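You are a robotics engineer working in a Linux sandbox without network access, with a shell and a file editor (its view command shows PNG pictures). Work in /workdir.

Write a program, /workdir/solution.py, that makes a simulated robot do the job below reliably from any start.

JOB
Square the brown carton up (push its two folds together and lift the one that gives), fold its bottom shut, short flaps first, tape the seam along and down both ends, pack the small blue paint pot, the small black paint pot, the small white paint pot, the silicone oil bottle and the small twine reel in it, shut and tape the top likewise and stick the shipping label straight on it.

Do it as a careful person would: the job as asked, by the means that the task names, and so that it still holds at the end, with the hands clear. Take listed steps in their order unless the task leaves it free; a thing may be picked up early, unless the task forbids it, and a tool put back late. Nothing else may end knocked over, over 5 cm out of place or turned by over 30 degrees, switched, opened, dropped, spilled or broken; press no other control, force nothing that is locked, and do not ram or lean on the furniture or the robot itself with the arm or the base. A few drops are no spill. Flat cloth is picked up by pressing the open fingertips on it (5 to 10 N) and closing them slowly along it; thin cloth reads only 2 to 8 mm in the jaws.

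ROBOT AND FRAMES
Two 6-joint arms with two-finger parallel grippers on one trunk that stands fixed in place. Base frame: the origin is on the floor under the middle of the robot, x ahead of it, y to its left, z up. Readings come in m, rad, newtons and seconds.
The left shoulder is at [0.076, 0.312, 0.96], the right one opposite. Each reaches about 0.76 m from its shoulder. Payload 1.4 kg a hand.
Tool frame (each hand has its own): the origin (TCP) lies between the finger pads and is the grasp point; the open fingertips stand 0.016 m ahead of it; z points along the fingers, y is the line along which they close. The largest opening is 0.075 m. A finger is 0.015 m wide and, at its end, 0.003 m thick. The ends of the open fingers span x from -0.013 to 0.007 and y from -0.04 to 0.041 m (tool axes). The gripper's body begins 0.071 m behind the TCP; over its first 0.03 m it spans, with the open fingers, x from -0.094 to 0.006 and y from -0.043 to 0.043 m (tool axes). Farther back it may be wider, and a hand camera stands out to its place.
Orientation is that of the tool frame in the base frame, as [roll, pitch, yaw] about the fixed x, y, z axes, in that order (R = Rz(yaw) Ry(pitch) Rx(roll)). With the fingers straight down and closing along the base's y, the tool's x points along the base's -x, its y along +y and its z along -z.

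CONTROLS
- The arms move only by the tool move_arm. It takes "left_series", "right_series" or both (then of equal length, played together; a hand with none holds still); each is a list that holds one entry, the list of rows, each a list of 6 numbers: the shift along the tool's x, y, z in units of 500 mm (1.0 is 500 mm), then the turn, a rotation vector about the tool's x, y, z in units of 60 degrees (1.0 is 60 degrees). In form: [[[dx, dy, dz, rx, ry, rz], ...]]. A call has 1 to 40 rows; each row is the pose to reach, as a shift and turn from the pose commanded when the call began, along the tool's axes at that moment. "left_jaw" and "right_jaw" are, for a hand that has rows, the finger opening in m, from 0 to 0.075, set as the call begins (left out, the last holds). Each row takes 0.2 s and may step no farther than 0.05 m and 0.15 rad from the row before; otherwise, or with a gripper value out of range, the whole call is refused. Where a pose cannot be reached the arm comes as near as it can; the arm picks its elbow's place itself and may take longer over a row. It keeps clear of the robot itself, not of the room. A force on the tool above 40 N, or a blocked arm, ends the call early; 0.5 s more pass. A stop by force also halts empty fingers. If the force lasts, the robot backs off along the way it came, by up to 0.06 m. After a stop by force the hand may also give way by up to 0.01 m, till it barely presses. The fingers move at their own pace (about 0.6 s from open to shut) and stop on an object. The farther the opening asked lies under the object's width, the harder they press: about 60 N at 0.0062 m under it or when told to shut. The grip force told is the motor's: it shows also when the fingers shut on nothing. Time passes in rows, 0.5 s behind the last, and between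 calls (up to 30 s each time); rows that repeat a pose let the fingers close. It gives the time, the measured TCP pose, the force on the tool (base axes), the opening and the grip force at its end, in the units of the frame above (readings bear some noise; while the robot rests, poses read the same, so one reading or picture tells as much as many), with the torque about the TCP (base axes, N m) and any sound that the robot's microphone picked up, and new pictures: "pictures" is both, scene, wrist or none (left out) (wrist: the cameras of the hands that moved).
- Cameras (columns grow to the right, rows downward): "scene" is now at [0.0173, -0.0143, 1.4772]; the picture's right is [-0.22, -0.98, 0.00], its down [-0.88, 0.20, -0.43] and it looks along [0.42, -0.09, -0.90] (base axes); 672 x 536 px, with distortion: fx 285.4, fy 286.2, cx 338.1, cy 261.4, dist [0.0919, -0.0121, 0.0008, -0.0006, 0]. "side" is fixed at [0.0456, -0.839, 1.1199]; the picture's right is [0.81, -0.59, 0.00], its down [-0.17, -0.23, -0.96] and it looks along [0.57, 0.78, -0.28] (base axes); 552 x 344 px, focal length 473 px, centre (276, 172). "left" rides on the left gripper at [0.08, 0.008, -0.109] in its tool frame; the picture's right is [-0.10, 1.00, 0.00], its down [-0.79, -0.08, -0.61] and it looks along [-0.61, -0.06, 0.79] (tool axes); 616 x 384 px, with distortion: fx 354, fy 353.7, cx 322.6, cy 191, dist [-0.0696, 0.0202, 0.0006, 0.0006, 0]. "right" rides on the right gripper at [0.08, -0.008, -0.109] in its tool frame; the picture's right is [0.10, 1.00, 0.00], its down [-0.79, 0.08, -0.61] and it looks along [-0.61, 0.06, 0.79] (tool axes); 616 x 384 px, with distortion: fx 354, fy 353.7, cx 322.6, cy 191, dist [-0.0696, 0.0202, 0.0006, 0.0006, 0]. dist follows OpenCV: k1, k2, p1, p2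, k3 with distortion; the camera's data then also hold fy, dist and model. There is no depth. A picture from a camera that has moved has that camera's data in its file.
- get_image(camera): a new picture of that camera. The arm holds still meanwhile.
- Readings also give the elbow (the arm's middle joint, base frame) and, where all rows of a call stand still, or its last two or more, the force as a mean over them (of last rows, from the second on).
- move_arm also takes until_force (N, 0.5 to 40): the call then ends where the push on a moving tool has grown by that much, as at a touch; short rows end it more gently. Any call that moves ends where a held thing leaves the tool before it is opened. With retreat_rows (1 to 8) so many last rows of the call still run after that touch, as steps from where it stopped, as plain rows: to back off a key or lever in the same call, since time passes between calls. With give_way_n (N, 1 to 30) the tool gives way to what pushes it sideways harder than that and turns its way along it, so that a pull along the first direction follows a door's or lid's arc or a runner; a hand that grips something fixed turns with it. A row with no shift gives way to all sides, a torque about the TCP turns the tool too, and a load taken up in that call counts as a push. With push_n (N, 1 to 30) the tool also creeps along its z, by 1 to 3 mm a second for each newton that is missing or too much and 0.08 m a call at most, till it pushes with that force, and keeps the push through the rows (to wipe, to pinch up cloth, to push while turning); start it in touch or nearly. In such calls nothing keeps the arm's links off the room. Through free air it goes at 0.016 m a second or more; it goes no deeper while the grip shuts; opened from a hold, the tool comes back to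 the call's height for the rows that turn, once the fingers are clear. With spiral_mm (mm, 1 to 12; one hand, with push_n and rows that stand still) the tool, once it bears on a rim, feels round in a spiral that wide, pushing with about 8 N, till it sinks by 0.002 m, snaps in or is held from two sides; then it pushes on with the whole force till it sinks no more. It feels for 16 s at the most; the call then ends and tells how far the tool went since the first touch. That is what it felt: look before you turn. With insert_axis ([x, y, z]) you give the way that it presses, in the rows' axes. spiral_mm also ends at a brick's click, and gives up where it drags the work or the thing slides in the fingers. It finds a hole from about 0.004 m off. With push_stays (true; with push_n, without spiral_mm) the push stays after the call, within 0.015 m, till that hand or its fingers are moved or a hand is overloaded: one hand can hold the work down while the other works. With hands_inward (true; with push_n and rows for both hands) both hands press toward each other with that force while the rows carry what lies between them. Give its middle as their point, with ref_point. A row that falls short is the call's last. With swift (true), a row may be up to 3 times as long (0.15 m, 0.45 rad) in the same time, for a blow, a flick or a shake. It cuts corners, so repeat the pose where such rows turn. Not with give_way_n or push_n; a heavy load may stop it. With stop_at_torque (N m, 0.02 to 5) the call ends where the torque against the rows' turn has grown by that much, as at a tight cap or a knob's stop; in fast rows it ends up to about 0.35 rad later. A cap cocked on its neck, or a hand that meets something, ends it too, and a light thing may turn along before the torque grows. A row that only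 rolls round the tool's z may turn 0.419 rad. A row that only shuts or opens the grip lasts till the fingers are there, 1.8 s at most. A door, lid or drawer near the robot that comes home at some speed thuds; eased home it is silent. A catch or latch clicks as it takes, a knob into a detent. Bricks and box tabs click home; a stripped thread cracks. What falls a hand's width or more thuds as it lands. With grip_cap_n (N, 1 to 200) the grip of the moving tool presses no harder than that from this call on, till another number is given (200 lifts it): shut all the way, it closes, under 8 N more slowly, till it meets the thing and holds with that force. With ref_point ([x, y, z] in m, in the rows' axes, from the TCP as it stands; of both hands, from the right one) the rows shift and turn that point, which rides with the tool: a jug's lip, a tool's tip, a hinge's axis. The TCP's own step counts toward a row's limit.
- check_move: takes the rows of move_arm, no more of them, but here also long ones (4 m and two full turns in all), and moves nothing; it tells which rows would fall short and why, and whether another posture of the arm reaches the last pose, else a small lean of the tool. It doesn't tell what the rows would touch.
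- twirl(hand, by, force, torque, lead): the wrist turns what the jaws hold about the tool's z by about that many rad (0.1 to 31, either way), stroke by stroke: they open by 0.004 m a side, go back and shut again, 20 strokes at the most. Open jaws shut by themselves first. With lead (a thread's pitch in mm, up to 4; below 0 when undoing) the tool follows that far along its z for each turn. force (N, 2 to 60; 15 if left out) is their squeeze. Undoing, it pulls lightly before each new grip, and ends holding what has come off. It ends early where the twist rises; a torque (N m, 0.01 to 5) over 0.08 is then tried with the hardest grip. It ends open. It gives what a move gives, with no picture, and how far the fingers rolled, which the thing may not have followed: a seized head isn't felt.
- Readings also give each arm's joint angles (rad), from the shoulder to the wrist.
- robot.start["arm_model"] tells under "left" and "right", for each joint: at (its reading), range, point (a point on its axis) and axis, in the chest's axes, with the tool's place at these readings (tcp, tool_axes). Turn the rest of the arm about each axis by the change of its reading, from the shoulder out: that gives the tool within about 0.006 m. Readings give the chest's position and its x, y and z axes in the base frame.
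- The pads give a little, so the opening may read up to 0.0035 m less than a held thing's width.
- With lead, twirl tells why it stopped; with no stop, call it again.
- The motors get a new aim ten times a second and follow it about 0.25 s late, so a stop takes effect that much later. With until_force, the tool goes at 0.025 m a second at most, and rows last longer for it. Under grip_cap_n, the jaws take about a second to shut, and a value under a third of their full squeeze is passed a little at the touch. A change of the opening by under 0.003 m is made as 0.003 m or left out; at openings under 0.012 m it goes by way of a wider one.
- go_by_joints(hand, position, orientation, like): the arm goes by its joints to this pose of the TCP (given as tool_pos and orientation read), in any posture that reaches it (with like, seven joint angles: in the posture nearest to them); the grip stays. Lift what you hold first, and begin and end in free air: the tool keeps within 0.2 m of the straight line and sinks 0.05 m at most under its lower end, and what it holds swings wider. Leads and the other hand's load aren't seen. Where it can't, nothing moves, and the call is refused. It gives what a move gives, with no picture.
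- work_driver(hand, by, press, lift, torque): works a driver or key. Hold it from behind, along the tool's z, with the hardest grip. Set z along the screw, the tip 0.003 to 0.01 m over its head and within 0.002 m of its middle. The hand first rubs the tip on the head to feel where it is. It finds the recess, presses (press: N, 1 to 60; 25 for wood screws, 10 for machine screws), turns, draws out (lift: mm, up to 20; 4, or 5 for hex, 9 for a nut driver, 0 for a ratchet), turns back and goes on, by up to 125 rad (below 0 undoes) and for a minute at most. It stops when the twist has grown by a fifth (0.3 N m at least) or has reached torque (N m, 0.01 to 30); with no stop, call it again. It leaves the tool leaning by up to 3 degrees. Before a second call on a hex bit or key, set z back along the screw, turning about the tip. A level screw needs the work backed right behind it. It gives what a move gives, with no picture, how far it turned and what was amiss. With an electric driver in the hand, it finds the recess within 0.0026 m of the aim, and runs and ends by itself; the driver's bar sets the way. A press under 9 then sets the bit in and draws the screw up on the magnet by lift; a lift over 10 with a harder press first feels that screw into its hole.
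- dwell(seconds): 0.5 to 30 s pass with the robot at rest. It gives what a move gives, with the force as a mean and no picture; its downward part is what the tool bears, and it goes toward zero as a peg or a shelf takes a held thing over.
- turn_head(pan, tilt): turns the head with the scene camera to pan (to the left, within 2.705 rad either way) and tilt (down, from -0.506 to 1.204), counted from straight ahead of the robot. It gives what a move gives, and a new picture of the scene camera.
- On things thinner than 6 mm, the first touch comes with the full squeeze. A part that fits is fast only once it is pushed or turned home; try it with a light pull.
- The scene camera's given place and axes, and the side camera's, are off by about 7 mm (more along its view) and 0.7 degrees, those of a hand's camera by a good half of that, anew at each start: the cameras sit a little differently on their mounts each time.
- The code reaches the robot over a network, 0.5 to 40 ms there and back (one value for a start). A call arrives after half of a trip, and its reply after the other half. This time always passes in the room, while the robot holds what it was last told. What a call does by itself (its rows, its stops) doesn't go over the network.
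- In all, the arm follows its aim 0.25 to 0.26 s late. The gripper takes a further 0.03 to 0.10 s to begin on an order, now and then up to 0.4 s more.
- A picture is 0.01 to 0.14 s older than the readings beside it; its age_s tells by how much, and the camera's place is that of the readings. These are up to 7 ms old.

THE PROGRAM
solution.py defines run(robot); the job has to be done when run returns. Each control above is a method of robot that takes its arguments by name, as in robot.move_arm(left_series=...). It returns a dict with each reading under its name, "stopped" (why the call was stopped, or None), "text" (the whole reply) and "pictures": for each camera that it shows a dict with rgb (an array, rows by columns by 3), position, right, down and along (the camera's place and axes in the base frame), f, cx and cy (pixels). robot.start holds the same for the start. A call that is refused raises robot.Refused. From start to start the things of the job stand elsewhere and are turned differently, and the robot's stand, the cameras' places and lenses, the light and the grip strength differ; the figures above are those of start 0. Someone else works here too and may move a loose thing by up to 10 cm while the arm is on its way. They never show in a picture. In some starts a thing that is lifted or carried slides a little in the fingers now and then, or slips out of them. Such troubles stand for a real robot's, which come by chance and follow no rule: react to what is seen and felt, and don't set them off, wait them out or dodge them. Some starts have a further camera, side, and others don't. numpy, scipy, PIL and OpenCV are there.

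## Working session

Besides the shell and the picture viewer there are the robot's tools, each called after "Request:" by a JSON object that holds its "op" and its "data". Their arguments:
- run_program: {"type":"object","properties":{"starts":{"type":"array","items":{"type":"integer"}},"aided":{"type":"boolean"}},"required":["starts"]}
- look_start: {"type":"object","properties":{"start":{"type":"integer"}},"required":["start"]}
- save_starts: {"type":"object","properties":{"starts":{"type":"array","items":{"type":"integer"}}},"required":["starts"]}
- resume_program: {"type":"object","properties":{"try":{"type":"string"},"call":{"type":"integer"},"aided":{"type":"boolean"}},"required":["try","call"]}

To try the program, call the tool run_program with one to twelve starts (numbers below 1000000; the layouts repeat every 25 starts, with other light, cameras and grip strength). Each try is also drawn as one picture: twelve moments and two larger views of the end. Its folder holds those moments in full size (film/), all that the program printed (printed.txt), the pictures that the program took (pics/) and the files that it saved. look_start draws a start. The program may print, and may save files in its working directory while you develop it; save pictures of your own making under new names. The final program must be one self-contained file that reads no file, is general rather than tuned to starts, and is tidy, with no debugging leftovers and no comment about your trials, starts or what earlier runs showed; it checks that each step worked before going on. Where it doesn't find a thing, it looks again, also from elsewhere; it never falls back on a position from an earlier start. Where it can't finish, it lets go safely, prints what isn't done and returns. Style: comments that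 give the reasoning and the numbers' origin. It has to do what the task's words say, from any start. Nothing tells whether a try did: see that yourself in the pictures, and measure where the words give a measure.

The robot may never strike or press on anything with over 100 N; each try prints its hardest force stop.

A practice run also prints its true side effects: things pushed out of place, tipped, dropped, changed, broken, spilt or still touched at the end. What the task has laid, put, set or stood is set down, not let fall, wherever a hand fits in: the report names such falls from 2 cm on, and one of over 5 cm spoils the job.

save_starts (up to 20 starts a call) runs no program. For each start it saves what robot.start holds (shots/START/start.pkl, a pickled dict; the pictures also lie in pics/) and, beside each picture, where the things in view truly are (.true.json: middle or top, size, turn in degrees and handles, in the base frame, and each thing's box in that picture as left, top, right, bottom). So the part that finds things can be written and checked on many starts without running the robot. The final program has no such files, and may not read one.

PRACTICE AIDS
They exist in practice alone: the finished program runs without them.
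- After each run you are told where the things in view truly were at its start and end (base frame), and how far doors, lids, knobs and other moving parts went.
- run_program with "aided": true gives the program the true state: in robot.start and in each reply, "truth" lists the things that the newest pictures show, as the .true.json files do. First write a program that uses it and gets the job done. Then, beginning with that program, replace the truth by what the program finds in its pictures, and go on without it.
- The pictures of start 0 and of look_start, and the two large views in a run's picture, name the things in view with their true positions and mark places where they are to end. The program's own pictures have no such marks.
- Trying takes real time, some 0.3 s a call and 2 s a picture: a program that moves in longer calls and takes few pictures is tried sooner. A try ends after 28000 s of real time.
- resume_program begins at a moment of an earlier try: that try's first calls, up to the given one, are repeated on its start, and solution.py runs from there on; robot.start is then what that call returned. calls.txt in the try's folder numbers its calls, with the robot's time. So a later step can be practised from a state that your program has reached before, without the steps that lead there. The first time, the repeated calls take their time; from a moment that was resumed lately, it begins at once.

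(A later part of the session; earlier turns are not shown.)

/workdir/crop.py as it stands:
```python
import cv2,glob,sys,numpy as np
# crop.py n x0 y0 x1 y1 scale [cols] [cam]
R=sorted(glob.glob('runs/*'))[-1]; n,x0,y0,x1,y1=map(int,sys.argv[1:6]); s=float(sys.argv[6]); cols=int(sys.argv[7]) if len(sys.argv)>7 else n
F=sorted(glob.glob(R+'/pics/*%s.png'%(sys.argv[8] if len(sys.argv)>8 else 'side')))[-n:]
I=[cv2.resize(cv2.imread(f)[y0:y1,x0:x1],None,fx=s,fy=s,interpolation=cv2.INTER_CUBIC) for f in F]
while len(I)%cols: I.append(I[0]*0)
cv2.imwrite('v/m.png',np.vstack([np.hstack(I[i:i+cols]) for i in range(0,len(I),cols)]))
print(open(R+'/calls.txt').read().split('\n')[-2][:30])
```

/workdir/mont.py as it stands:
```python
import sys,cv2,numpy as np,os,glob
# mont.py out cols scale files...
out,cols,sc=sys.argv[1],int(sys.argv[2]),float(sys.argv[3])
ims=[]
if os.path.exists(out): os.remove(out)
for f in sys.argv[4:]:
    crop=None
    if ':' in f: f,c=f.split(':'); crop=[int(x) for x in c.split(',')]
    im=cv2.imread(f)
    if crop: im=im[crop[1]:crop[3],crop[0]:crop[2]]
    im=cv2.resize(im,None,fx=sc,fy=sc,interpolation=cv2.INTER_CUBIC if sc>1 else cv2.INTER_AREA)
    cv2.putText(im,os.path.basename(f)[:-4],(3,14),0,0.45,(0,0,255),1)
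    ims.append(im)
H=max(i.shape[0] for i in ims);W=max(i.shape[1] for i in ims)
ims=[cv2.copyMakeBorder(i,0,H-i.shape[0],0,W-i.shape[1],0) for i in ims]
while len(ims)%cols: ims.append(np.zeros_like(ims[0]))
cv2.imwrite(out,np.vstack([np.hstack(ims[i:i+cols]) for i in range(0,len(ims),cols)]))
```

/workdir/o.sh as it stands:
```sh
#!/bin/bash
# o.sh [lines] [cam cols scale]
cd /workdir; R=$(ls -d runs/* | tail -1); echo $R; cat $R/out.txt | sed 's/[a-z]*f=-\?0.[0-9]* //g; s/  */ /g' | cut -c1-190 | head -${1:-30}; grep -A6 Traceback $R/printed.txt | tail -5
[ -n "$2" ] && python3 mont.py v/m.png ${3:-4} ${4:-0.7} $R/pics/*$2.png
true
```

Request:
{"op": "resume_program", "data": {"try": "runs/045_start15", "call": 389, "aided": true}}

```text
start 15: the program ran to its end; ended at 405 s after 48 calls; force stops 1, the hardest at 40 N; side effects: none; picture: runs/046_start15/film.png
truly, at the start (base frame, m): brown carton middle [0.475, -0.122, 0.742], turned -90.0 degrees; small blue paint pot middle [0.383, 0.095, 0.776], turned 95.0 degrees; brown carton inside top [0.43, -0.122, 0.821], turned -90.0 degrees; small black paint pot middle [0.366, 0.171, 0.776], turned 103.0 degrees; small white paint pot middle [0.349, 0.247, 0.776], turned 111.0 degrees; silicone oil bottle middle [0.454, 0.144, 0.783], turned 103.0 degrees; small twine reel middle [0.434, 0.232, 0.772], turned -77.0 degrees; shipping label middle [0.589, 0.14, 0.815], turned -90.0 degrees; brown carton left bottom flap middle [0.389, -0.094, 0.748], turned to 0.0 degrees (shut 90.0, open 0.0); brown carton front bottom flap middle [0.385, -0.122, 0.742], turned to 0.0 degrees (shut 90.0, open 0.0); brown carton left wall middle [0.475, -0.094, 0.748], turned to 2.0 degrees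 (shut 90.0, open 0.0); brown carton back bottom flap middle [0.385, -0.277, 0.751], turned to 0.0 degrees (shut 90.0, open 0.0); brown carton right bottom flap middle [0.389, -0.305, 0.744], turned to -0.0 degrees (shut 90.0, open 0.0); brown carton back wall middle [0.475, -0.277, 0.751], turned to 178.0 degrees (shut 90.0, open 0.0); brown carton right wall middle [0.475, -0.305, 0.744], turned to 2.0 degrees (shut 90.0, open 0.0); brown carton left top flap middle [0.561, -0.094, 0.748], turned to 0.0 degrees (shut 90.0, open 0.0)
truly, at the end (base frame, m): brown carton middle [0.493, -0.203, 0.869], turned -83.0 degrees; small blue paint pot middle [0.383, 0.095, 0.776], turned 95.0 degrees; brown carton inside top [0.572, -0.193, 0.914], turned -83.0 degrees; small black paint pot middle [0.366, 0.171, 0.776], turned 103.0 degrees; small white paint pot middle [0.349, 0.247, 0.776], turned 111.0 degrees; silicone oil bottle middle [0.454, 0.144, 0.783], turned 103.0 degrees; small twine reel middle [0.434, 0.232, 0.772], turned -77.0 degrees; shipping label middle [0.589, 0.14, 0.815], turned -90.0 degrees; brown carton left top flap middle [0.559, -0.09, 0.783], turned to 0.0 degrees (shut 90.0, open 0.0); brown carton left wall middle [0.559, -0.09, 0.869], turned to 87.5 degrees (shut 90.0, open 0.0); brown carton right top flap middle [0.585, -0.301, 0.783], turned to 1.4 degrees (shut 90.0, open 0.0); brown carton right wall middle [0.586, -0.302, 0.869], turned to 87.5 degrees (shut 90.0, open 0.0); brown carton front top flap middle [0.492, -0.203, 0.779], turned to -1.1 degrees (shut 90.0, open 0.0); brown carton left bottom flap middle [0.562, -0.129, 0.916], turned to 89.7 degrees (shut 90.0, open 0.0); brown carton right bottom flap middle [0.582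, -0.263, 0.916], turned to 89.7 degrees (shut 90.0, open 0.0); brown carton front bottom flap middle [0.532, -0.198, 0.92], turned to 89.3 degrees (shut 90.0, open 0.0)
truly, parts that move: brown carton left bottom flap turns from 90 (shut) to 0 (open) degrees: 0 at the start, 0 to 90 on the way, 89.7 at the end; brown carton front bottom flap turns from 90 (shut) to 0 (open) degrees: 0 at the start, 0 to 89.4 on the way, 89.3 at the end; brown carton left wall turns from 90 (shut) to 0 (open) degrees: 2 at the start, 2 to 87.5 on the way, 87.5 at the end; brown carton back bottom flap turns from 90 (shut) to 0 (open) degrees: 0 at the start, 0 to 90.3 on the way, 90 at the end; brown carton right bottom flap turns from 90 (shut) to 0 (open) degrees: -0 at the start, -0 to 90 on the way, 89.7 at the end; brown carton back wall turns from 90 (shut) to 0 (open) degrees: 178 at the start, 92.5 to 178 on the way, 92.5 at the end; brown carton right wall turns from 90 (shut) to 0 (open) degrees: 2 at the start, 2 to 87.5 on the way, 87.5 at the end; brown carton left top flap turns from 90 (shut) to 0 (open) degrees: 0 at the start, 0 to 0 on the way, 0 at the end
```

```bash
cd /workdir && ./o.sh 60 | grep -v off | cut -c1-130; python3 crop.py 8 100 20 440 330 0.9 4
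```

```text
runs/046_start15
restored from /workdir/runs/045_start15/log.pkl
 gun ([0.43, -0.637, 0.769], [[0.351, -0.689, 0.769]], 23.0, 0)
 C [ 0.468 -0.195 0.916] -1 bb=90.1 fb=89.4 lb=90.0 rb=90.0 lw=87.5
 right (40, 4) 0.38 0.01
 left (-40, 55, -60) 0.57 0.99
 STOP stopped in row 4 (right hand): the force on the tool passed its limit at 40 N (the readings are
[13] t373.1 left p [ 0.453 -0.085 0.886] err [ 10.4 31.7 -23.3] [6.3 1.4 4.9] F [-0.9, 7.6, 0.0] o 0.0 31.8 
[13] t373.1 right p [ 0.455 -0.315 0.868] err [ 12.4 -22.1 2.1] [-1.6 -0.9 -6.1] F [-0.3, -8.0, -0.7] o 0.0599 0.1 
 carton [0.387, -0.189, 0.886] -93.0 90 bbf=90.1 fbf=89.3 lbf=89.8 rbf=90.0 bw=92.5 lw=87.5 rw=87.5
 carton [0.404, -0.22, 0.87] -89.0 90 bbf=90.1 fbf=89.3 lbf=89.8 rbf=89.9 lw=87.5 rw=87.5
 carton [0.421, -0.228, 0.869] -90.0 90 fbf=89.3 lbf=89.8 rbf=89.9 rtf=2.9 lw=87.5 rw=87.5
 carton [0.42, -0.226, 0.869] -90.0 90 fbf=89.3 lbf=89.7 rbf=89.7 rtf=1.5 lw=87.5 rw=87.5
{'name': 'brown carton', 'centre': [0.42, -0.226, 0.869], 'size': [0.21, 0.101, 0.004], 'yaw': -90.0, 'tilt': 90, 'foot_top_z': [0
 right (40, 8) 0.46 0.13
 left (-55, 45, -60) 0.57 1.15
[24] t394.6 left p [ 0.395 -0.142 0.864] err [-1.7 4.7 -6.2] [1.2 0.1 0.6] F [-1.7, 1.2, 0.0] o 0.0 31.4 
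[24] t394.6 right p [ 0.389 -0.327 0.822] err [ 1.8 -1.1 -2.7] [-0.2 -1.6 -1.4] F [0.4, -0.9, -1.7] o 0.0599 0.1 
 carton [0.44, -0.205, 0.869] -94.0 90 bbf=90.0 fbf=89.3 lbf=89.7 rbf=89.7 rtf=1.4 lw=87.5 rw=87.5
 carton [0.486, -0.199, 0.869] -83.0 90 fbf=89.3 lbf=89.7 rbf=89.7 ftf=-1.0 rtf=1.4 lw=87.5 rw=87.5
 carton [0.493, -0.203, 0.869] -83.0 90 bbf=90.0 fbf=89.3 lbf=89.7 rbf=89.7 ftf=-1.1 rtf=1.4 lw=87.5 rw=87.5
 carton [0.493, -0.203, 0.869] -83.0 90 fbf=89.3 lbf=89.7 rbf=89.7 ftf=-1.1 lw=87.5 rw=87.5
 no carton ['left', 'front'] {'lt': 0.0, 'lw': 87.5, 'rw': 87.5, 'ft': -1.1, 'lb': 89.7, 'rb': 89.7, 'fb': 89.3}
437 404.9 s get_image
```

View /workdir/v/m.png

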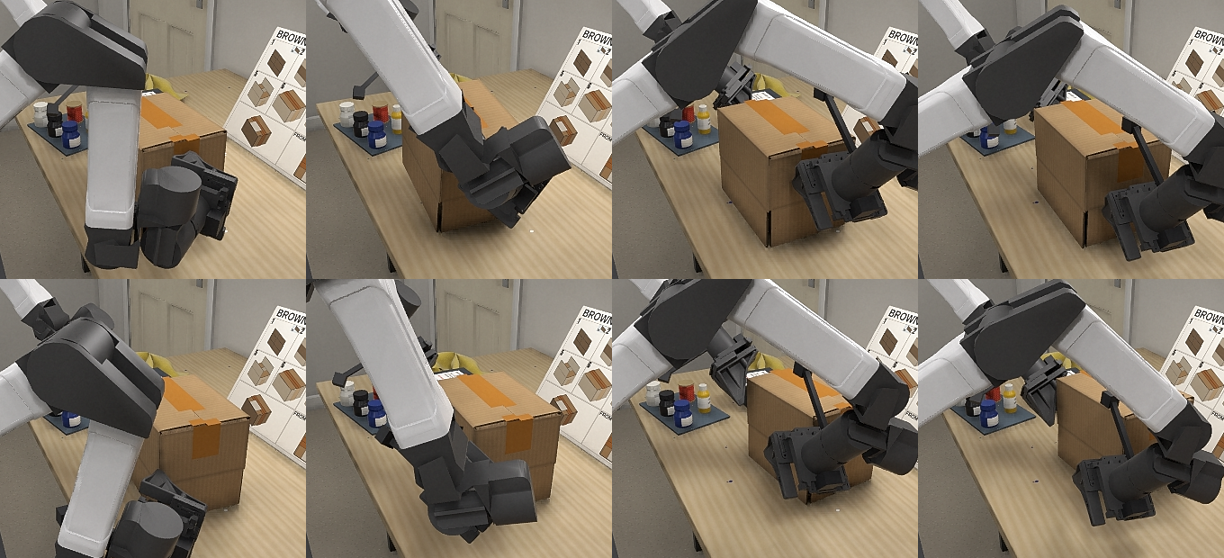

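```bash
cd /workdir; wc -l *.py; cat kin.py lib.py
```

```text
    8 crop.py
   25 dry.py
   23 e_fold.py
   19 e_hand.py
   23 e_stand.py
   15 fita.py
   28 fitb.py
   70 fold.py
   58 geo.py
   61 kin.py
  120 lib.py
    7 logs.py
   17 mont.py
  135 plan.py
   22 s1.py
    6 s10.py
   39 s11.py
   21 s12.py
   32 s13.py
   12 s14.py
   11 s15.py
   24 s2.py
   24 s3.py
   27 s4.py
   10 s5.py
   12 s6.py
   33 s7.py
   21 s8.py
   21 s9.py
   16 solution.py
   14 stiff.py
    7 t1.py
   29 tape.py
    9 top.py
   13 tr.py
   22 turn.py
   28 vis.py
 1062 total
import numpy as np
from scipy.spatial.transform import Rotation as Rot
SIDE={'left':-1,'right':1}
SH_Z=0.96; R0=0.02; L1=0.264; L2=0.25224; BEND=0.2402; L3=0.074
TCP=np.array([0.044,0,0.166])
LO=np.array([-2.583,-1.536,0.035,-1.536,0.035,-2.059]); HI=np.array([3.019,2.059,3.054,1.536,3.107,2.059])
UP=np.array([0,0,1.])
def unit(v):
    v=np.asarray(v,float); return v/np.linalg.norm(v)
def rot(axis,deg): return Rot.from_rotvec(unit(axis)*np.radians(deg)).as_matrix()
def Rx(d): return rot([1,0,0],d)
def Ry(d): return rot([0,1,0],d)
def Rz(d): return rot([0,0,1],d)
def T(p=(0,0,0),R=None):
    M=np.eye(4); M[:3,3]=p
    if R is not None: M[:3,:3]=R
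    return M
def inv(M): return T(-M[:3,:3].T@M[:3,3],M[:3,:3].T)
def app(M,p): return np.asarray(p,float)@M[:3,:3].T+M[:3,3]
def axes(z,x):
    z=unit(z); x=np.asarray(x,float); x=unit(x-z*(x@z)); return np.c_[x,np.cross(z,x),z]
DOWN=np.diag([-1.,1,-1])
def links(h,q):
    s=SIDE[h]; az=s*q[0]; e=np.array([np.cos(az),np.sin(az),0]); t=np.array([-e[1],e[0],0])
    d=lambda a:np.cos(a)*e+np.sin(a)*UP
    sh=np.array([0.06,-0.3*s,SH_Z])+R0*e
    a=np.pi/2-q[1]; el=sh+L1*d(a); w5=el+L2*d(a-q[2]+BEND); l=d(a-q[2]-q[3]); w6=w5+L3*l
    R=np.c_[np.cross(t,l),t,l]@Rx(np.degrees(s*(q[4]-np.pi/2)))@Rz(np.degrees(s*q[5]))
    return sh,el,w5,w6,T(w6+R@TCP,R)
def fk(h,q): return links(h,q)[4]
def ik(h,M):
    """joints and the smallest margin to a limit (rad; below 0: out of reach)"""
    s=SIDE[h]; R=M[:3,:3]; w6=M[:3,3]-R@TCP-[0.06,-0.3*s,SH_Z]
    az=np.arctan2(w6[1],w6[0]); e=np.array([np.cos(az),np.sin(az),0]); t=np.array([-e[1],e[0],0])
    z=R[:,2]; ph=np.arctan2(z[2],z@e)
    if ph>np.pi/2: ph-=2*np.pi
    l=np.cos(ph)*e+np.sin(ph)*UP
    r=w6@e-R0-L3*np.cos(ph); zz=w6[2]-L3*np.sin(ph); d=np.hypot(r,zz)
    c=(d*d-L1*L1-L2*L2)/(2*L1*L2); b=np.arccos(np.clip(c,-1,1))
    a=np.arctan2(zz,r)+np.arctan2(L2*np.sin(b),L1+L2*np.cos(b))
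    N=np.c_[np.cross(t,l),t,l].T@R
    q=np.array([s*az,np.pi/2-a,b+BEND,a-b-BEND-ph,np.pi/2+s*np.arctan2(-N[1,2],N[2,2]),s*np.arctan2(-N[0,1],N[0,0])])
    m=min((q-LO).min(),(HI-q).min(),(L1+L2-0.005-d)*10)
    return q,m
def jac(h,q):
    M=fk(h,q); J=np.zeros((6,6))
    for i in range(6):
        d=np.zeros(6); d[i]=1e-5; N=fk(h,q+d)
        J[:3,i]=(N[:3,3]-M[:3,3])/1e-5; J[3:,i]=Rot.from_matrix(N[:3,:3]@M[:3,:3].T).as_rotvec()/1e-5
    return J
def iks(h,Ms):
    Ms=np.asarray(Ms); s=SIDE[h]; R=Ms[...,:3,:3]; w6=Ms[...,:3,3]-R@TCP-[0.06,-0.3*s,SH_Z]
    az=np.arctan2(w6[...,1],w6[...,0]); e=np.stack([np.cos(az),np.sin(az),0*az],-1); t=np.cross(UP,e)
    z=R[...,2]; ph=np.arctan2(z[...,2],(z*e).sum(-1)); ph=np.where(ph>np.pi/2,ph-2*np.pi,ph)
    l=np.cos(ph)[...,None]*e+np.sin(ph)[...,None]*UP
    r=(w6*e).sum(-1)-R0-L3*np.cos(ph); zz=w6[...,2]-L3*np.sin(ph); d=np.hypot(r,zz)
    b=np.arccos(np.clip((d*d-L1*L1-L2*L2)/(2*L1*L2),-1,1))
    a=np.arctan2(zz,r)+np.arctan2(L2*np.sin(b),L1+L2*np.cos(b))
    N=np.stack([np.cross(t,l),t,l],-2)@R
    q=np.stack([s*az,np.pi/2-a,b+BEND,a-b-BEND-ph,np.pi/2+s*np.arctan2(-N[...,1,2],N[...,2,2]),s*np.arctan2(-N[...,0,1],N[...,0,0])],-1)
    return q,np.minimum(np.minimum(q-LO,HI-q).min(-1),(L1+L2-0.005-d)*10)
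import numpy as np, time, os, cv2, json, pickle
from kin import *
np.set_printoptions(precision=3,suppress=True,linewidth=200)
HANDS=('left','right')
def reading(r,h): return T(r[h+'_tool_pos'],Rot.from_euler('xyz',r[h+'_orientation']).as_matrix())
def gap(A,B):
    return np.linalg.norm(A[:3,3]-B[:3,3]),np.linalg.norm(Rot.from_matrix(A[:3,:3].T@B[:3,:3]).as_rotvec())
def blend(A,B,u):
    rv=Rot.from_matrix(A[:3,:3].T@B[:3,:3]).as_rotvec()
    return T(A[:3,3]*(1-u)+B[:3,3]*u,A[:3,:3]@Rot.from_rotvec(rv*u).as_matrix())
def moved(M,d):
    M=M.copy(); M[:3,3]+=d; return M
class Bot:
    def __init__(s,robot):
        s.robot=robot; s.r=robot.start; s.truth={}; s.pics={}; s.n=0; s.shorts=0
        s.note(s.r)
        s.cmd={h:reading(s.r,h) for h in HANDS}
    def note(s,r):
        if 'left_tool_pos' in r: s.r=r
        for t in r.get('truth') or []: s.truth[t['name']]=t
        s.pics.update(r.get('pictures') or {})
        return r
    def pose(s,h): return reading(s.r,h)
    def force(s,h): return np.array(s.r[h+'_ft_force'])
    def look(s,cam):
        s.note(s.robot.get_image(camera=cam)); return s.pics[cam]
    def head(s,pan,tilt):
        s.note(s.robot.turn_head(pan=pan,tilt=tilt)); return s.pics['scene']
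    def play(s,paths,jaws=None,**kw):
        """paths: hand -> list of row poses"""
        n=max(len(p) for p in paths.values())
        paths={h:list(p)+[p[-1]]*(n-len(p)) for h,p in paths.items()}
        pics=kw.pop('pictures',None)
        for i in range(0,n,40):
            a=dict(kw)
            if pics and i+40>=n: a['pictures']=pics
            for h,p in paths.items():
                I=inv(s.cmd[h]); rows=[]
                for M in p[i:i+40]:
                    D=I@M; rows.append([float(x) for x in np.r_[D[:3,3]/0.5,Rot.from_matrix(D[:3,:3]).as_rotvec()/(np.pi/3)]])
                a[h+'_series']=[rows]
                if jaws and h in jaws and i==0: a[h+'_jaw']=float(jaws[h])
            r=s.note(s.robot.move_arm(**a)); s.n+=1
            for h,p in paths.items():
                short=[k for k in r if k.startswith(h+' hand')]
                if short:
                    print('  SHORT',h,r[short[0]]); s.shorts+=1
                    if s.shorts>4: raise RuntimeError('short')
                s.cmd[h]=s.pose(h) if (r['stopped'] or short) else p[i:i+40][-1]
            with open('log.pkl','ab') as f: pickle.dump(dict(n=s.n,cmd={h:s.cmd[h].copy() for h in HANDS},r={k:v for k,v in r.items() if k!='pictures'},moved=list(paths)),f)
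            if r['stopped']: print('  STOP',r['stopped'][:95]); break
        return r
    def steps(s,ways,v=0.04,w=0.12):
        """ways: hand -> way points (equal number); rows played together"""
        out={h:[] for h in ways}; last={h:s.cmd[h] for h in ways}
        for k in range(len(next(iter(ways.values())))):
            n=max(int(np.ceil(max(g[0]/v,g[1]/w,1e-6))) for g in (gap(last[h],ways[h][k]) for h in ways))
            for h in ways:
                out[h]+=[blend(last[h],ways[h][k],(i+1)/n) for i in range(n)]; last[h]=ways[h][k]
        return out
    def line(s,h,*way,v=0.04,w=0.12,jaw=None,hold=0,**kw):
        p=s.steps({h:way},v,w); p[h]+=[p[h][-1]]*hold
        return s.play(p,None if jaw is None else {h:jaw},**kw)
    def both(s,L,R,v=0.04,w=0.12,jaws=None,**kw):
        return s.play(s.steps({'left':L,'right':R},v,w),jaws,**kw)
    def jpath(s,h,*way,v=0.045,w=0.14):
        out=[]; q0=np.clip(ik(h,s.cmd[h])[0],LO,HI); last=s.cmd[h]
        for M in way:
            q1,m=ik(h,M)
            if m<0: print('  UNREACHABLE',h,M[:3,3],q1,m)
            q1=np.clip(q1,LO+0.005,HI-0.005)
            fine=[fk(h,q0+(q1-q0)*u) for u in np.linspace(0,1,200)]
            for a,b in zip(fine,fine[1:]):
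                d,t=gap(last,b)
                if d>v or t>w: out.append(a); last=a
            out.append(fine[-1]); last=fine[-1]; q0=q1
        return out
    def swing(s,h,*way,jaw=None,**kw):
        return s.play({h:s.jpath(h,*way)},None if jaw is None else {h:jaw},**kw)
    def grip(s,h,jaw,rows=3,**kw): return s.play({h:[s.cmd[h]]*rows},{h:jaw},**kw)
    def show(s,h,tag=''):
        M=s.pose(h); C=s.cmd[h]
        print(f"[{s.n}] t{s.r['time']} {tag} {h} p",M[:3,3],'err',np.round((M[:3,3]-C[:3,3])*1000,1),np.round(np.degrees(Rot.from_matrix(M[:3,:3]@C[:3,:3].T).as_rotvec()),1),'F',s.r[h+'_ft_force'],'o',s.r[h+'_opening'],s.r[h+'_finger_force'],s.r.get('sound',''))
CAM={'left':([0.08,0.008,-0.109],[-0.10,1,0],[-0.61,-0.06,0.79]),'right':([0.08,-0.008,-0.109],[0.10,1,0],[-0.61,0.06,0.79])}
def cam_in_tool(h):
    p,r,a=CAM[h]; return T(p,axes(a,r))
def view_pose(h,eye,target,row=-0.25):
    """tool poses that put the hand camera at eye looking at target: the one with the best margin"""
    best=None
    for a in range(0,360,10):
        R=axes(np.subtract(target,eye),[0.01,1,0.02])@Rz(a)@Rx(np.degrees(row))
        M=T(eye,R)@inv(cam_in_tool(h)); q,m=ik(h,M)
        low=min(app(M,p)[2] for p in ([0,0.04,0.016],[0,-0.04,0.016],[-0.094,0.05,-0.07],[-0.094,-0.05,-0.07],[0.1,0,-0.11]))
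        sc=min(m,0.15)+min(low,0.86)
        if m>0 and (best is None or sc>best[0]): best=(sc,M,low)
    return best

def carton(b,cam='scene'):
    if cam: b.truth={}; b.look(cam)
    t=b.truth; c=t.get('brown carton',{})
    print('   carton',c.get('centre'),c.get('yaw'),c.get('tilt'),' '.join(f"{''.join(w[0] for w in n.split()[2:])}={v['now']}" for n,v in sorted(t.items(),key=lambda x:x[0].split()[::-1]) if 'now' in v))
def settle(b,h,M,n=1,**kw):
    for i in range(n):
        q=ik(h,b.cmd[h])[0]+ik(h,M)[0]-ik(h,b.pose(h))[0]
        b.line(h,fk(h,np.clip(q,LO+0.005,HI-0.005)),**kw)
def gun_truth(b,cam='scene'):
    b.truth.pop('red tape gun',0); b.look(cam); t=b.truth.get('red tape gun'); print('   gun',t and (t['centre'],t['handles'],t['yaw'],t['tilt']))
    if t: 
        d=np.subtract(t['centre'],t['handles'][0]); yaw=t['yaw']
        if d@(Rz(yaw)@[1,0,0])<0: yaw+=180
        return T(t['handles'][0],Rz(yaw))
def restore(b):
    import glob, logs
    t=b.r['time']
    if t==0: return
    for f in sorted(glob.glob('/workdir/runs/*/log.pkl'))[::-1]:
        L=[e for e in logs.read(f) if e['r']['time']<=t+0.01]
        if L and all(np.allclose(L[-1]['r'][h+'_tool_pos'],b.r[h+'_tool_pos'],atol=0.0015) for h in HANDS):
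            b.cmd=L[-1]['cmd']; print('restored from',f); return
    print('NOT RESTORED')
```

```bash
cd /workdir; cat geo.py plan.py
```

```text
from kin import *
TABLE=0.74
# height over the TCP, farthest -x, thickness
FINGER=np.array([(-0.016,-0.012,0.003),(0,-0.022,0.007),(0.02,-0.038,0.012),(0.04,-0.058,0.018),(0.05,-0.075,0.023),(0.058,-0.097,0.028),(0.071,-0.097,0.028)])
def hand_points(o):
    P=[]
    for h in (-0.016,-0.008,0,0.01,0.02,0.03,0.04,0.05,0.058,0.071):
        x0=np.interp(h,FINGER[:,0],FINGER[:,1]); t=np.interp(h,FINGER[:,0],FINGER[:,2])
        for x in np.linspace(x0,0.006,2+int(-x0/0.025)):
            for y in (o/2,o/2+t): P+=[(x,y,-h),(x,-y,-h)]
    for x in (-0.088,-0.057,-0.025,0.006):
        for y in (-0.043,0,0.043): P+=[(x,y,-0.073),(x,y,-0.087)]
    for h in (0.105,0.125,0.145):
        for a in np.arange(8)*np.pi/4: P.append((-0.044+0.03*np.cos(a),0.03*np.sin(a),-h))
    P+=[(-0.095,y,-0.108) for y in (-0.015,0.015)]+[(x,0,-0.112) for x in (0.01,0.035,0.06)]
    P+=[(0.086+dx,dy,-0.117+dz) for dx,dz in ((0.017,0),(-0.017,0),(0,0.017),(0,-0.017)) for dy in (-0.02,0.02)]
    return np.array(P)
def arm_balls(h,q):
    sh,el,w5,w6,M=links(h,q); l=unit(w6-w5); t=np.cross(UP,unit((w5-sh)*[1,1,0]+1e-9)); x5=np.cross(t,l)
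    B=[(w6,0.036),(w6-0.05*x5,0.036),(w5,0.045),(w5-0.04*x5+0.03*l,0.035)]+[(el+(w5-el)*u,0.05) for u in (0,0.25,0.5,0.75)]+[(sh+(el-sh)*u,0.055) for u in (0.33,0.66)]
    return np.array([b[0] for b in B]),np.array([b[1] for b in B])
def box(M,size): return (inv(M),np.asarray(size,float)/2)
def distance(P,boxes):
    d=np.full(len(P),9.)
    for I,half in boxes:
        e=np.abs(app(I,P))-half; d=np.minimum(d,np.linalg.norm(np.maximum(e,0),axis=1)+np.minimum(e.max(1),0))
    return d
def clearance(h,M,o,boxes,skip=0.0,q=None):
    P=hand_points(o); P=P[P[:,2]<=0.0161-skip]
    if q is None: q=ik(h,M)[0]
    C,r=arm_balls(h,q)
    return min(distance(app(M,P),boxes).min(),(distance(C,boxes)-r).min())
def aim(head,tilt,roll=0):
    """tool z leans by tilt from straight down toward the compass heading head; roll 0: camera underneath"""
    return Rz(head)@Ry(-tilt)@DOWN@Rz(roll)
KP=np.array([80,80,80,10,10,10.])
def pressed(h,M,F,at=(0,0,0)):
    q=ik(h,M)[0]; F=np.asarray(F,float)
    return fk(h,q+jac(h,q).T@np.r_[F,np.cross(M[:3,:3]@np.asarray(at,float),F)]/KP)
ROLLER=np.array([0.234,-0.032,0]); GUN_COM=np.array([0.115,0.012,0]); GUN_W=3.7
def gun_grip(beta,rev,gx=0.03,gz=-0.002):
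    z=np.array([np.sin(np.radians(beta)),0,-np.cos(np.radians(beta))])
    return T([gx,0,gz],axes(z,[1 if rev else -1,0,0.0]))
def gun_at(c,u,al):
    a=np.radians(al); x=-UP*np.cos(a)-u*np.sin(a); y=-u*np.cos(a)+UP*np.sin(a)
    R=np.c_[x,y,np.cross(x,y)]; return T(c-R@ROLLER,R)
def loaded(h,M,g): return pressed(h,M,[0,0,GUN_W],app(inv(g),GUN_COM))
HL,HW,HH,FLAP=0.1055,0.078,0.0505,0.076
def carton_boxes(C,top=0,bottom=0):
    """carton frame: x along the seam's normal (width), y along the seam, z from bottom to top; walls and straight flaps as thin plates"""
    z0=-HH-(FLAP if bottom==0 else 0); z1=HH+(FLAP if top==0 else 0); m=(z0+z1)/2; hgt=z1-z0
    return [box(C@T([s*HW,0,m]),[0.003,2*HL,hgt]) for s in (1,-1)]+[box(C@T([0,s*HL,m]),[2*HW,0.003,hgt]) for s in (1,-1)]
TABLE_BOX=box(T([0.7,0,0.64]),[0.8,1.6,0.2])
def flap_grip(end,normal,s,gamma,flip,depth=0.018):
    n=np.array(normal,float); a=np.array([0,0,-end*1.]); t=np.cross(n,a)
    p=n*(HL if normal[1] else HW)+t*s-a*(HH+FLAP-depth)
    z=a*np.cos(np.radians(gamma))+t*np.sin(np.radians(gamma))
    return T(p,np.c_[np.cross(n*flip,z),n*flip,z])
from geo import *
from scipy.sparse.csgraph import dijkstra
from scipy.spatial.distance import cdist
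def chain(h,Q):
    Q=np.atleast_2d(Q); s=SIDE[h]; az=s*Q[:,0]
    e=np.c_[np.cos(az),np.sin(az),0*az]; t=np.cross(UP,e)
    d=lambda a:np.cos(a)[:,None]*e+np.sin(a)[:,None]*UP
    sh=np.array([0.06,-0.3*s,SH_Z])+R0*e
    a=np.pi/2-Q[:,1]; el=sh+L1*d(a); w5=el+L2*d(a-Q[:,2]+BEND); l=d(a-Q[:,2]-Q[:,3]); w6=w5+L3*l; x5=np.cross(t,l)
    R=np.stack([x5,t,l],2)@Rot.from_euler('XZ',s*np.c_[Q[:,4]-np.pi/2,Q[:,5]]).as_matrix()
    balls=[w6,w6-0.05*x5,w5,w5-0.04*x5+0.03*l]+[el+(w5-el)*u for u in (0,0.25,0.5,0.75)]+[sh+(el-sh)*u for u in (0.33,0.66)]
    return w6+R@TCP,R,np.stack(balls,1)
ARM_R=np.array([0.036,0.036,0.045,0.035,0.05,0.05,0.05,0.05,0.055,0.055])
HAND_BALLS=np.array([[-0.005,0,-0.01,0.03],[-0.04,0,-0.07,0.06],[-0.044,0,-0.12,0.045],[0.03,0,-0.112,0.025],[0.086,0,-0.117,0.03]])
def body(h,Q,o,load=None):
    p,R,B=chain(h,Q); P=np.c_[hand_points(o),np.zeros(len(hand_points(o)))]
    if load is not None: P=np.r_[P,load]
    return np.concatenate([p[:,None]+P[:,:3]@R.transpose(0,2,1),B],1),np.r_[P[:,3],ARM_R]
def balls_of(h,q,load=None):
    p,R,B=chain(h,q); H=HAND_BALLS if load is None else np.r_[HAND_BALLS,load]
    return np.r_[np.c_[p[0]+H[:,:3]@R[0].T,H[:,3]],np.c_[B[0],ARM_R]]
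def room(h,Q,o,boxes,balls=None,load=None):
    P,r=body(h,Q,o,load); F=P.reshape(-1,3); d=distance(F,boxes)
    if balls is not None: d=np.minimum(d,(cdist(F,balls[:,:3])-balls[:,3]).min(1))
    own=distance(F,TRUNK).reshape(P.shape[:2])[:,:-5]-r[:-5]+0.015
    return np.minimum((d.reshape(P.shape[:2])-r).min(1),own.min(1))
REACH=np.array([0.45,0.4,0.35,0.25,0.2,0.12])
rng=np.random.default_rng(0)
def route(h,q0,q1,clear,margin=0.03):
    ends=np.array([q0,q1]); c=np.minimum(clear(ends),margin)-0.002
    def free(Q): return clear(Q)>=np.minimum(margin,(c+0.15*cdist(Q*REACH,ends*REACH)).min(1))
    def edge(a,b): return free(np.linspace(a,b,2+int(np.linalg.norm((a-b)*REACH)/0.012))).all()
    if edge(q0,q1): return [q1]
    for spread in (0.08,0.14,0.2):
        Q=ends[0]+rng.uniform(-0.2,1.2,(300,1)).clip(0,1)*(q1-q0)+rng.normal(size=(300,6))*rng.uniform(0.2,1,(300,1))*spread/REACH.clip(0.3)
        Q=Q.clip(LO+0.05,HI-0.05); Q[:,2]=Q[:,2].clip(0.6); Q=np.r_[ends,Q[free(Q)][:120]]
        W=cdist(Q*REACH,Q*REACH)**1.3; good=set()
        for _ in range(400):
            cost,before=dijkstra(W,indices=1,return_predecessors=True)
            if np.isinf(cost[0]): break
            way=[0]
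            while way[-1]!=1: way.append(before[way[-1]])
            for i,j in zip(way,way[1:]):
                if (i,j) not in good and not edge(Q[i],Q[j]): W[i,j]=W[j,i]=0; break
                good.add((i,j))
            else: return list(Q[way[1:]])
TRUNK=[box(T([0,0,0.5]),[0.31,0.52,0.73]),box(T([0,0,0.945]),[0.2,0.76,0.15]),box(T([0,0,1.25]),[0.14,0.16,0.6])]
def other(h): return 'left' if h=='right' else 'right'
def travel(b,h,M,boxes,jaw=None,load=None,margin=0.03,**kw):
    o=max(b.r[h+'_opening'],jaw or 0); q1,m=ik(h,M)
    assert m>-0.01,('unreachable',h,q1,m)
    q0=ik(h,b.cmd[h])[0].clip(LO,HI); B=balls_of(other(h),ik(other(h),b.pose(other(h)))[0])
    way=route(h,q0,q1.clip(LO,HI),lambda Q:room(h,Q,o,boxes+[TABLE_BOX],B,load),margin)
    assert way,'no route'
    return b.swing(h,*[fk(h,q) for q in way],jaw=jaw,**kw)
def solid(C): return box(C,[2*HW,2*HL,2*(HH+FLAP)])
ITEMS15=[box(T([0.39,0.17,0.78]),[0.17,0.21,0.085]),box(T([0.6,0.14,0.78]),[0.14,0.14,0.08]),box(T([0.47,-0.70,0.77]),[0.35,0.2,0.06])]

def dense(o):
    P=[]
    for h in np.arange(-0.016,0.072,0.004):
        x0=np.interp(h,FINGER[:,0],FINGER[:,1]); t=np.interp(h,FINGER[:,0],FINGER[:,2])
        for x in np.linspace(x0,0.006,2+int(-x0/0.005)):
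            for y in (o/2,o/2+t): P+=[(x,y,-h),(x,-y,-h)]
    P+=[(x,y,z) for x in np.arange(-0.09,0.007,0.006) for y in np.arange(-0.043,0.044,0.006) for z in (-0.073,-0.087)]
    return np.r_[P,hand_points(o)]
def ctruth(b,end='bottom',say=True):
    """frame on the table under the standing carton: y toward the end that is on the left"""
    b.truth={}; b.look('scene'); t=b.truth; P={}
    for n in ('left','right','front','back'):
        v=t.get(f'brown carton {n} {end} flap')
        if v: P[n]=np.array(v['pivot'])
    ang={n.split()[2][0]+n.split()[3][0]:v['now'] for n,v in t.items() if 'now' in v and ('wall' not in n or 'left' in n or 'right' in n)}
    if 'left' in P and 'right' in P: c=(P['left']+P['right'])/2; u=P['left']-P['right']
    elif 'front' in P and 'back' in P: c=(P['front']+P['back'])/2; u=np.cross(UP,P['back']-P['front'])
    else: print('   no carton',list(P),ang); return None
    if 'front' in P: u=np.array(t[f'brown carton front {end} flap']['axis'])
    if u[1]<0: u=-u
    yaw=np.degrees(np.arctan2(-u[0],u[1]))
    if say: print('   C',c,round(yaw),' '.join(f'{k}={v}' for k,v in sorted(ang.items(),key=lambda x:x[0][::-1]) if abs(v)>1))
    return T([c[0],c[1],TABLE],Rz(yaw))
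def tipat(p,R): return T(p,R)@T([0.003,0,-0.016])
def choose(h,options,boxes=(),o=0.0,say=True):
    """options: (name, list of poses); the one with the best joint margin and room"""
    best=None
    for name,Ms in options:
        qm=[ik(h,M) for M in Ms]; m=min(x[1] for x in qm)
        if m<0 and best: continue
        c=room(h,np.array([x[0] for x in qm]),o,list(boxes)+[TABLE_BOX]).min() if m>0 else 0
        sc=min(m,0.25)+10*min(c,0.015)-name[0]
        if best is None or sc>best[0]: best=(sc,name,Ms,m,c)
    if say: print('   chose',h,np.round(best[1][1:],3),round(best[3],2),round(best[4],3))
    return best[1][1:]
def stand_box(C,top=0.253): return box(C@T([0,0,top/2]),[0.16,0.215,top])
import itertools
SIDES={'left':(np.array([0,1.,0]),HL,HW),'right':(np.array([0,-1.,0]),HL,HW),'far':(np.array([1.,0,0]),HW,HL),'near':(np.array([-1.,0,0]),HW,HL)}
def hinge(C,H,side,a):
    """frame on the flap: origin mid hinge, z along the flap, x its outer normal"""
    n,d,_=SIDES[side]; return C@T(n*d+UP*H,axes(UP,n)@Ry(-a))
def plates(C,H,ang):
    out=[]
    for side,(n,d,half) in SIDES.items():
        out.append(box(hinge(C,H,side,0)@T([0,0,-H/2]),[0.004,2*half,H]))
        if side in ang: out.append(box(hinge(C,H,side,ang[side])@T([0,0,FLAP/2]),[0.004,2*half,FLAP]))
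    return out
def on_flap(C,H,side,a,R,rot,s=0,gap=0.003): return tipat(app(hinge(C,H,side,a),[gap,s,R]),rot)
DENSE=dense(0.0); DENSE=DENSE[DENSE[:,2]<-0.005][::3]
def pick(h,poses,obst,heads,tilts,rolls,say=True,pref=lambda hd,t,r:0,pts=DENSE):
    """poses(R)->list of poses, obst: list of boxes for each"""
    res=[]
    for hd,t,r in itertools.product(heads,tilts,rolls):
        Ms=poses(aim(hd,t,r)); m=min(ik(h,M)[1] for M in (Ms[0],Ms[-1]))
        if m<0.05: continue
        c=min(distance(app(M,pts),B).min() for M,B in zip(Ms,obst))
        res.append((min(m,0.2)+20*min(c,0.012)-pref(hd,t,r),hd,t,r,round(m,2),round(c,3)))
    res.sort(key=lambda x:-x[0])
    if say: print('   pick',h,*[tuple(float(v) for v in x[1:]) for x in res[:3]])
    return aim(*res[0][1:4])
def servo(b,h,Ms,cap=14,gain=1.0,v=0.02,log=None,**kw):
    """lead the measured pose along Ms; the command runs ahead by what the soft joints lose, by at most cap N"""
    for M in Ms:
        q=ik(h,M)[0]; qc=ik(h,b.cmd[h])[0]; qm=ik(h,b.pose(h))[0]
        d=(qc-qm)*gain; F=np.linalg.lstsq(jac(h,q)[:3].T/KP[:,None],d,rcond=None)[0]
        d*=min(1,cap/max(np.linalg.norm(F),1e-6))
        b.line(h,fk(h,np.clip(q+d,LO+0.005,HI-0.005)),v=v,**kw); kw.pop('jaw',0)
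    e=(b.pose(h)[:3,3]-M[:3,3])*1000
    print(f"   {h[0]} off",e.round(0),'F',b.r[h+'_ft_force'])
SLOPE=np.array([-0.032,0,-0.012]); TOE=np.array([-0.011,0,0.016]); FLAT=np.array([0.006,0,-0.012]); HEEL=np.array([0.006,0,0.016])
def rim(C,H,side,a,R,at=SLOPE,toe=TOE,s=0,up=0):
    Hn=hinge(C,H,side,a); M=T(app(Hn,[0,s,0.078]),R)@T(-at); p=app(inv(Hn),app(M,toe))
    if p[0]<0.002: M=T(app(Hn,[0.002,p[1],p[2]+np.clip((0.002-p[0]),0,0.06-p[2])]),R)@T(-toe)
    return moved(M,UP*up)
def face(C,H,side,a,R,at,r=0.06,s=0,gap=0.002): return T(app(hinge(C,H,side,a),[gap,s,r]),R)@T(-np.array(at))
def moved(M,d):
    M=M.copy(); M[:3,3]+=d; return M
```

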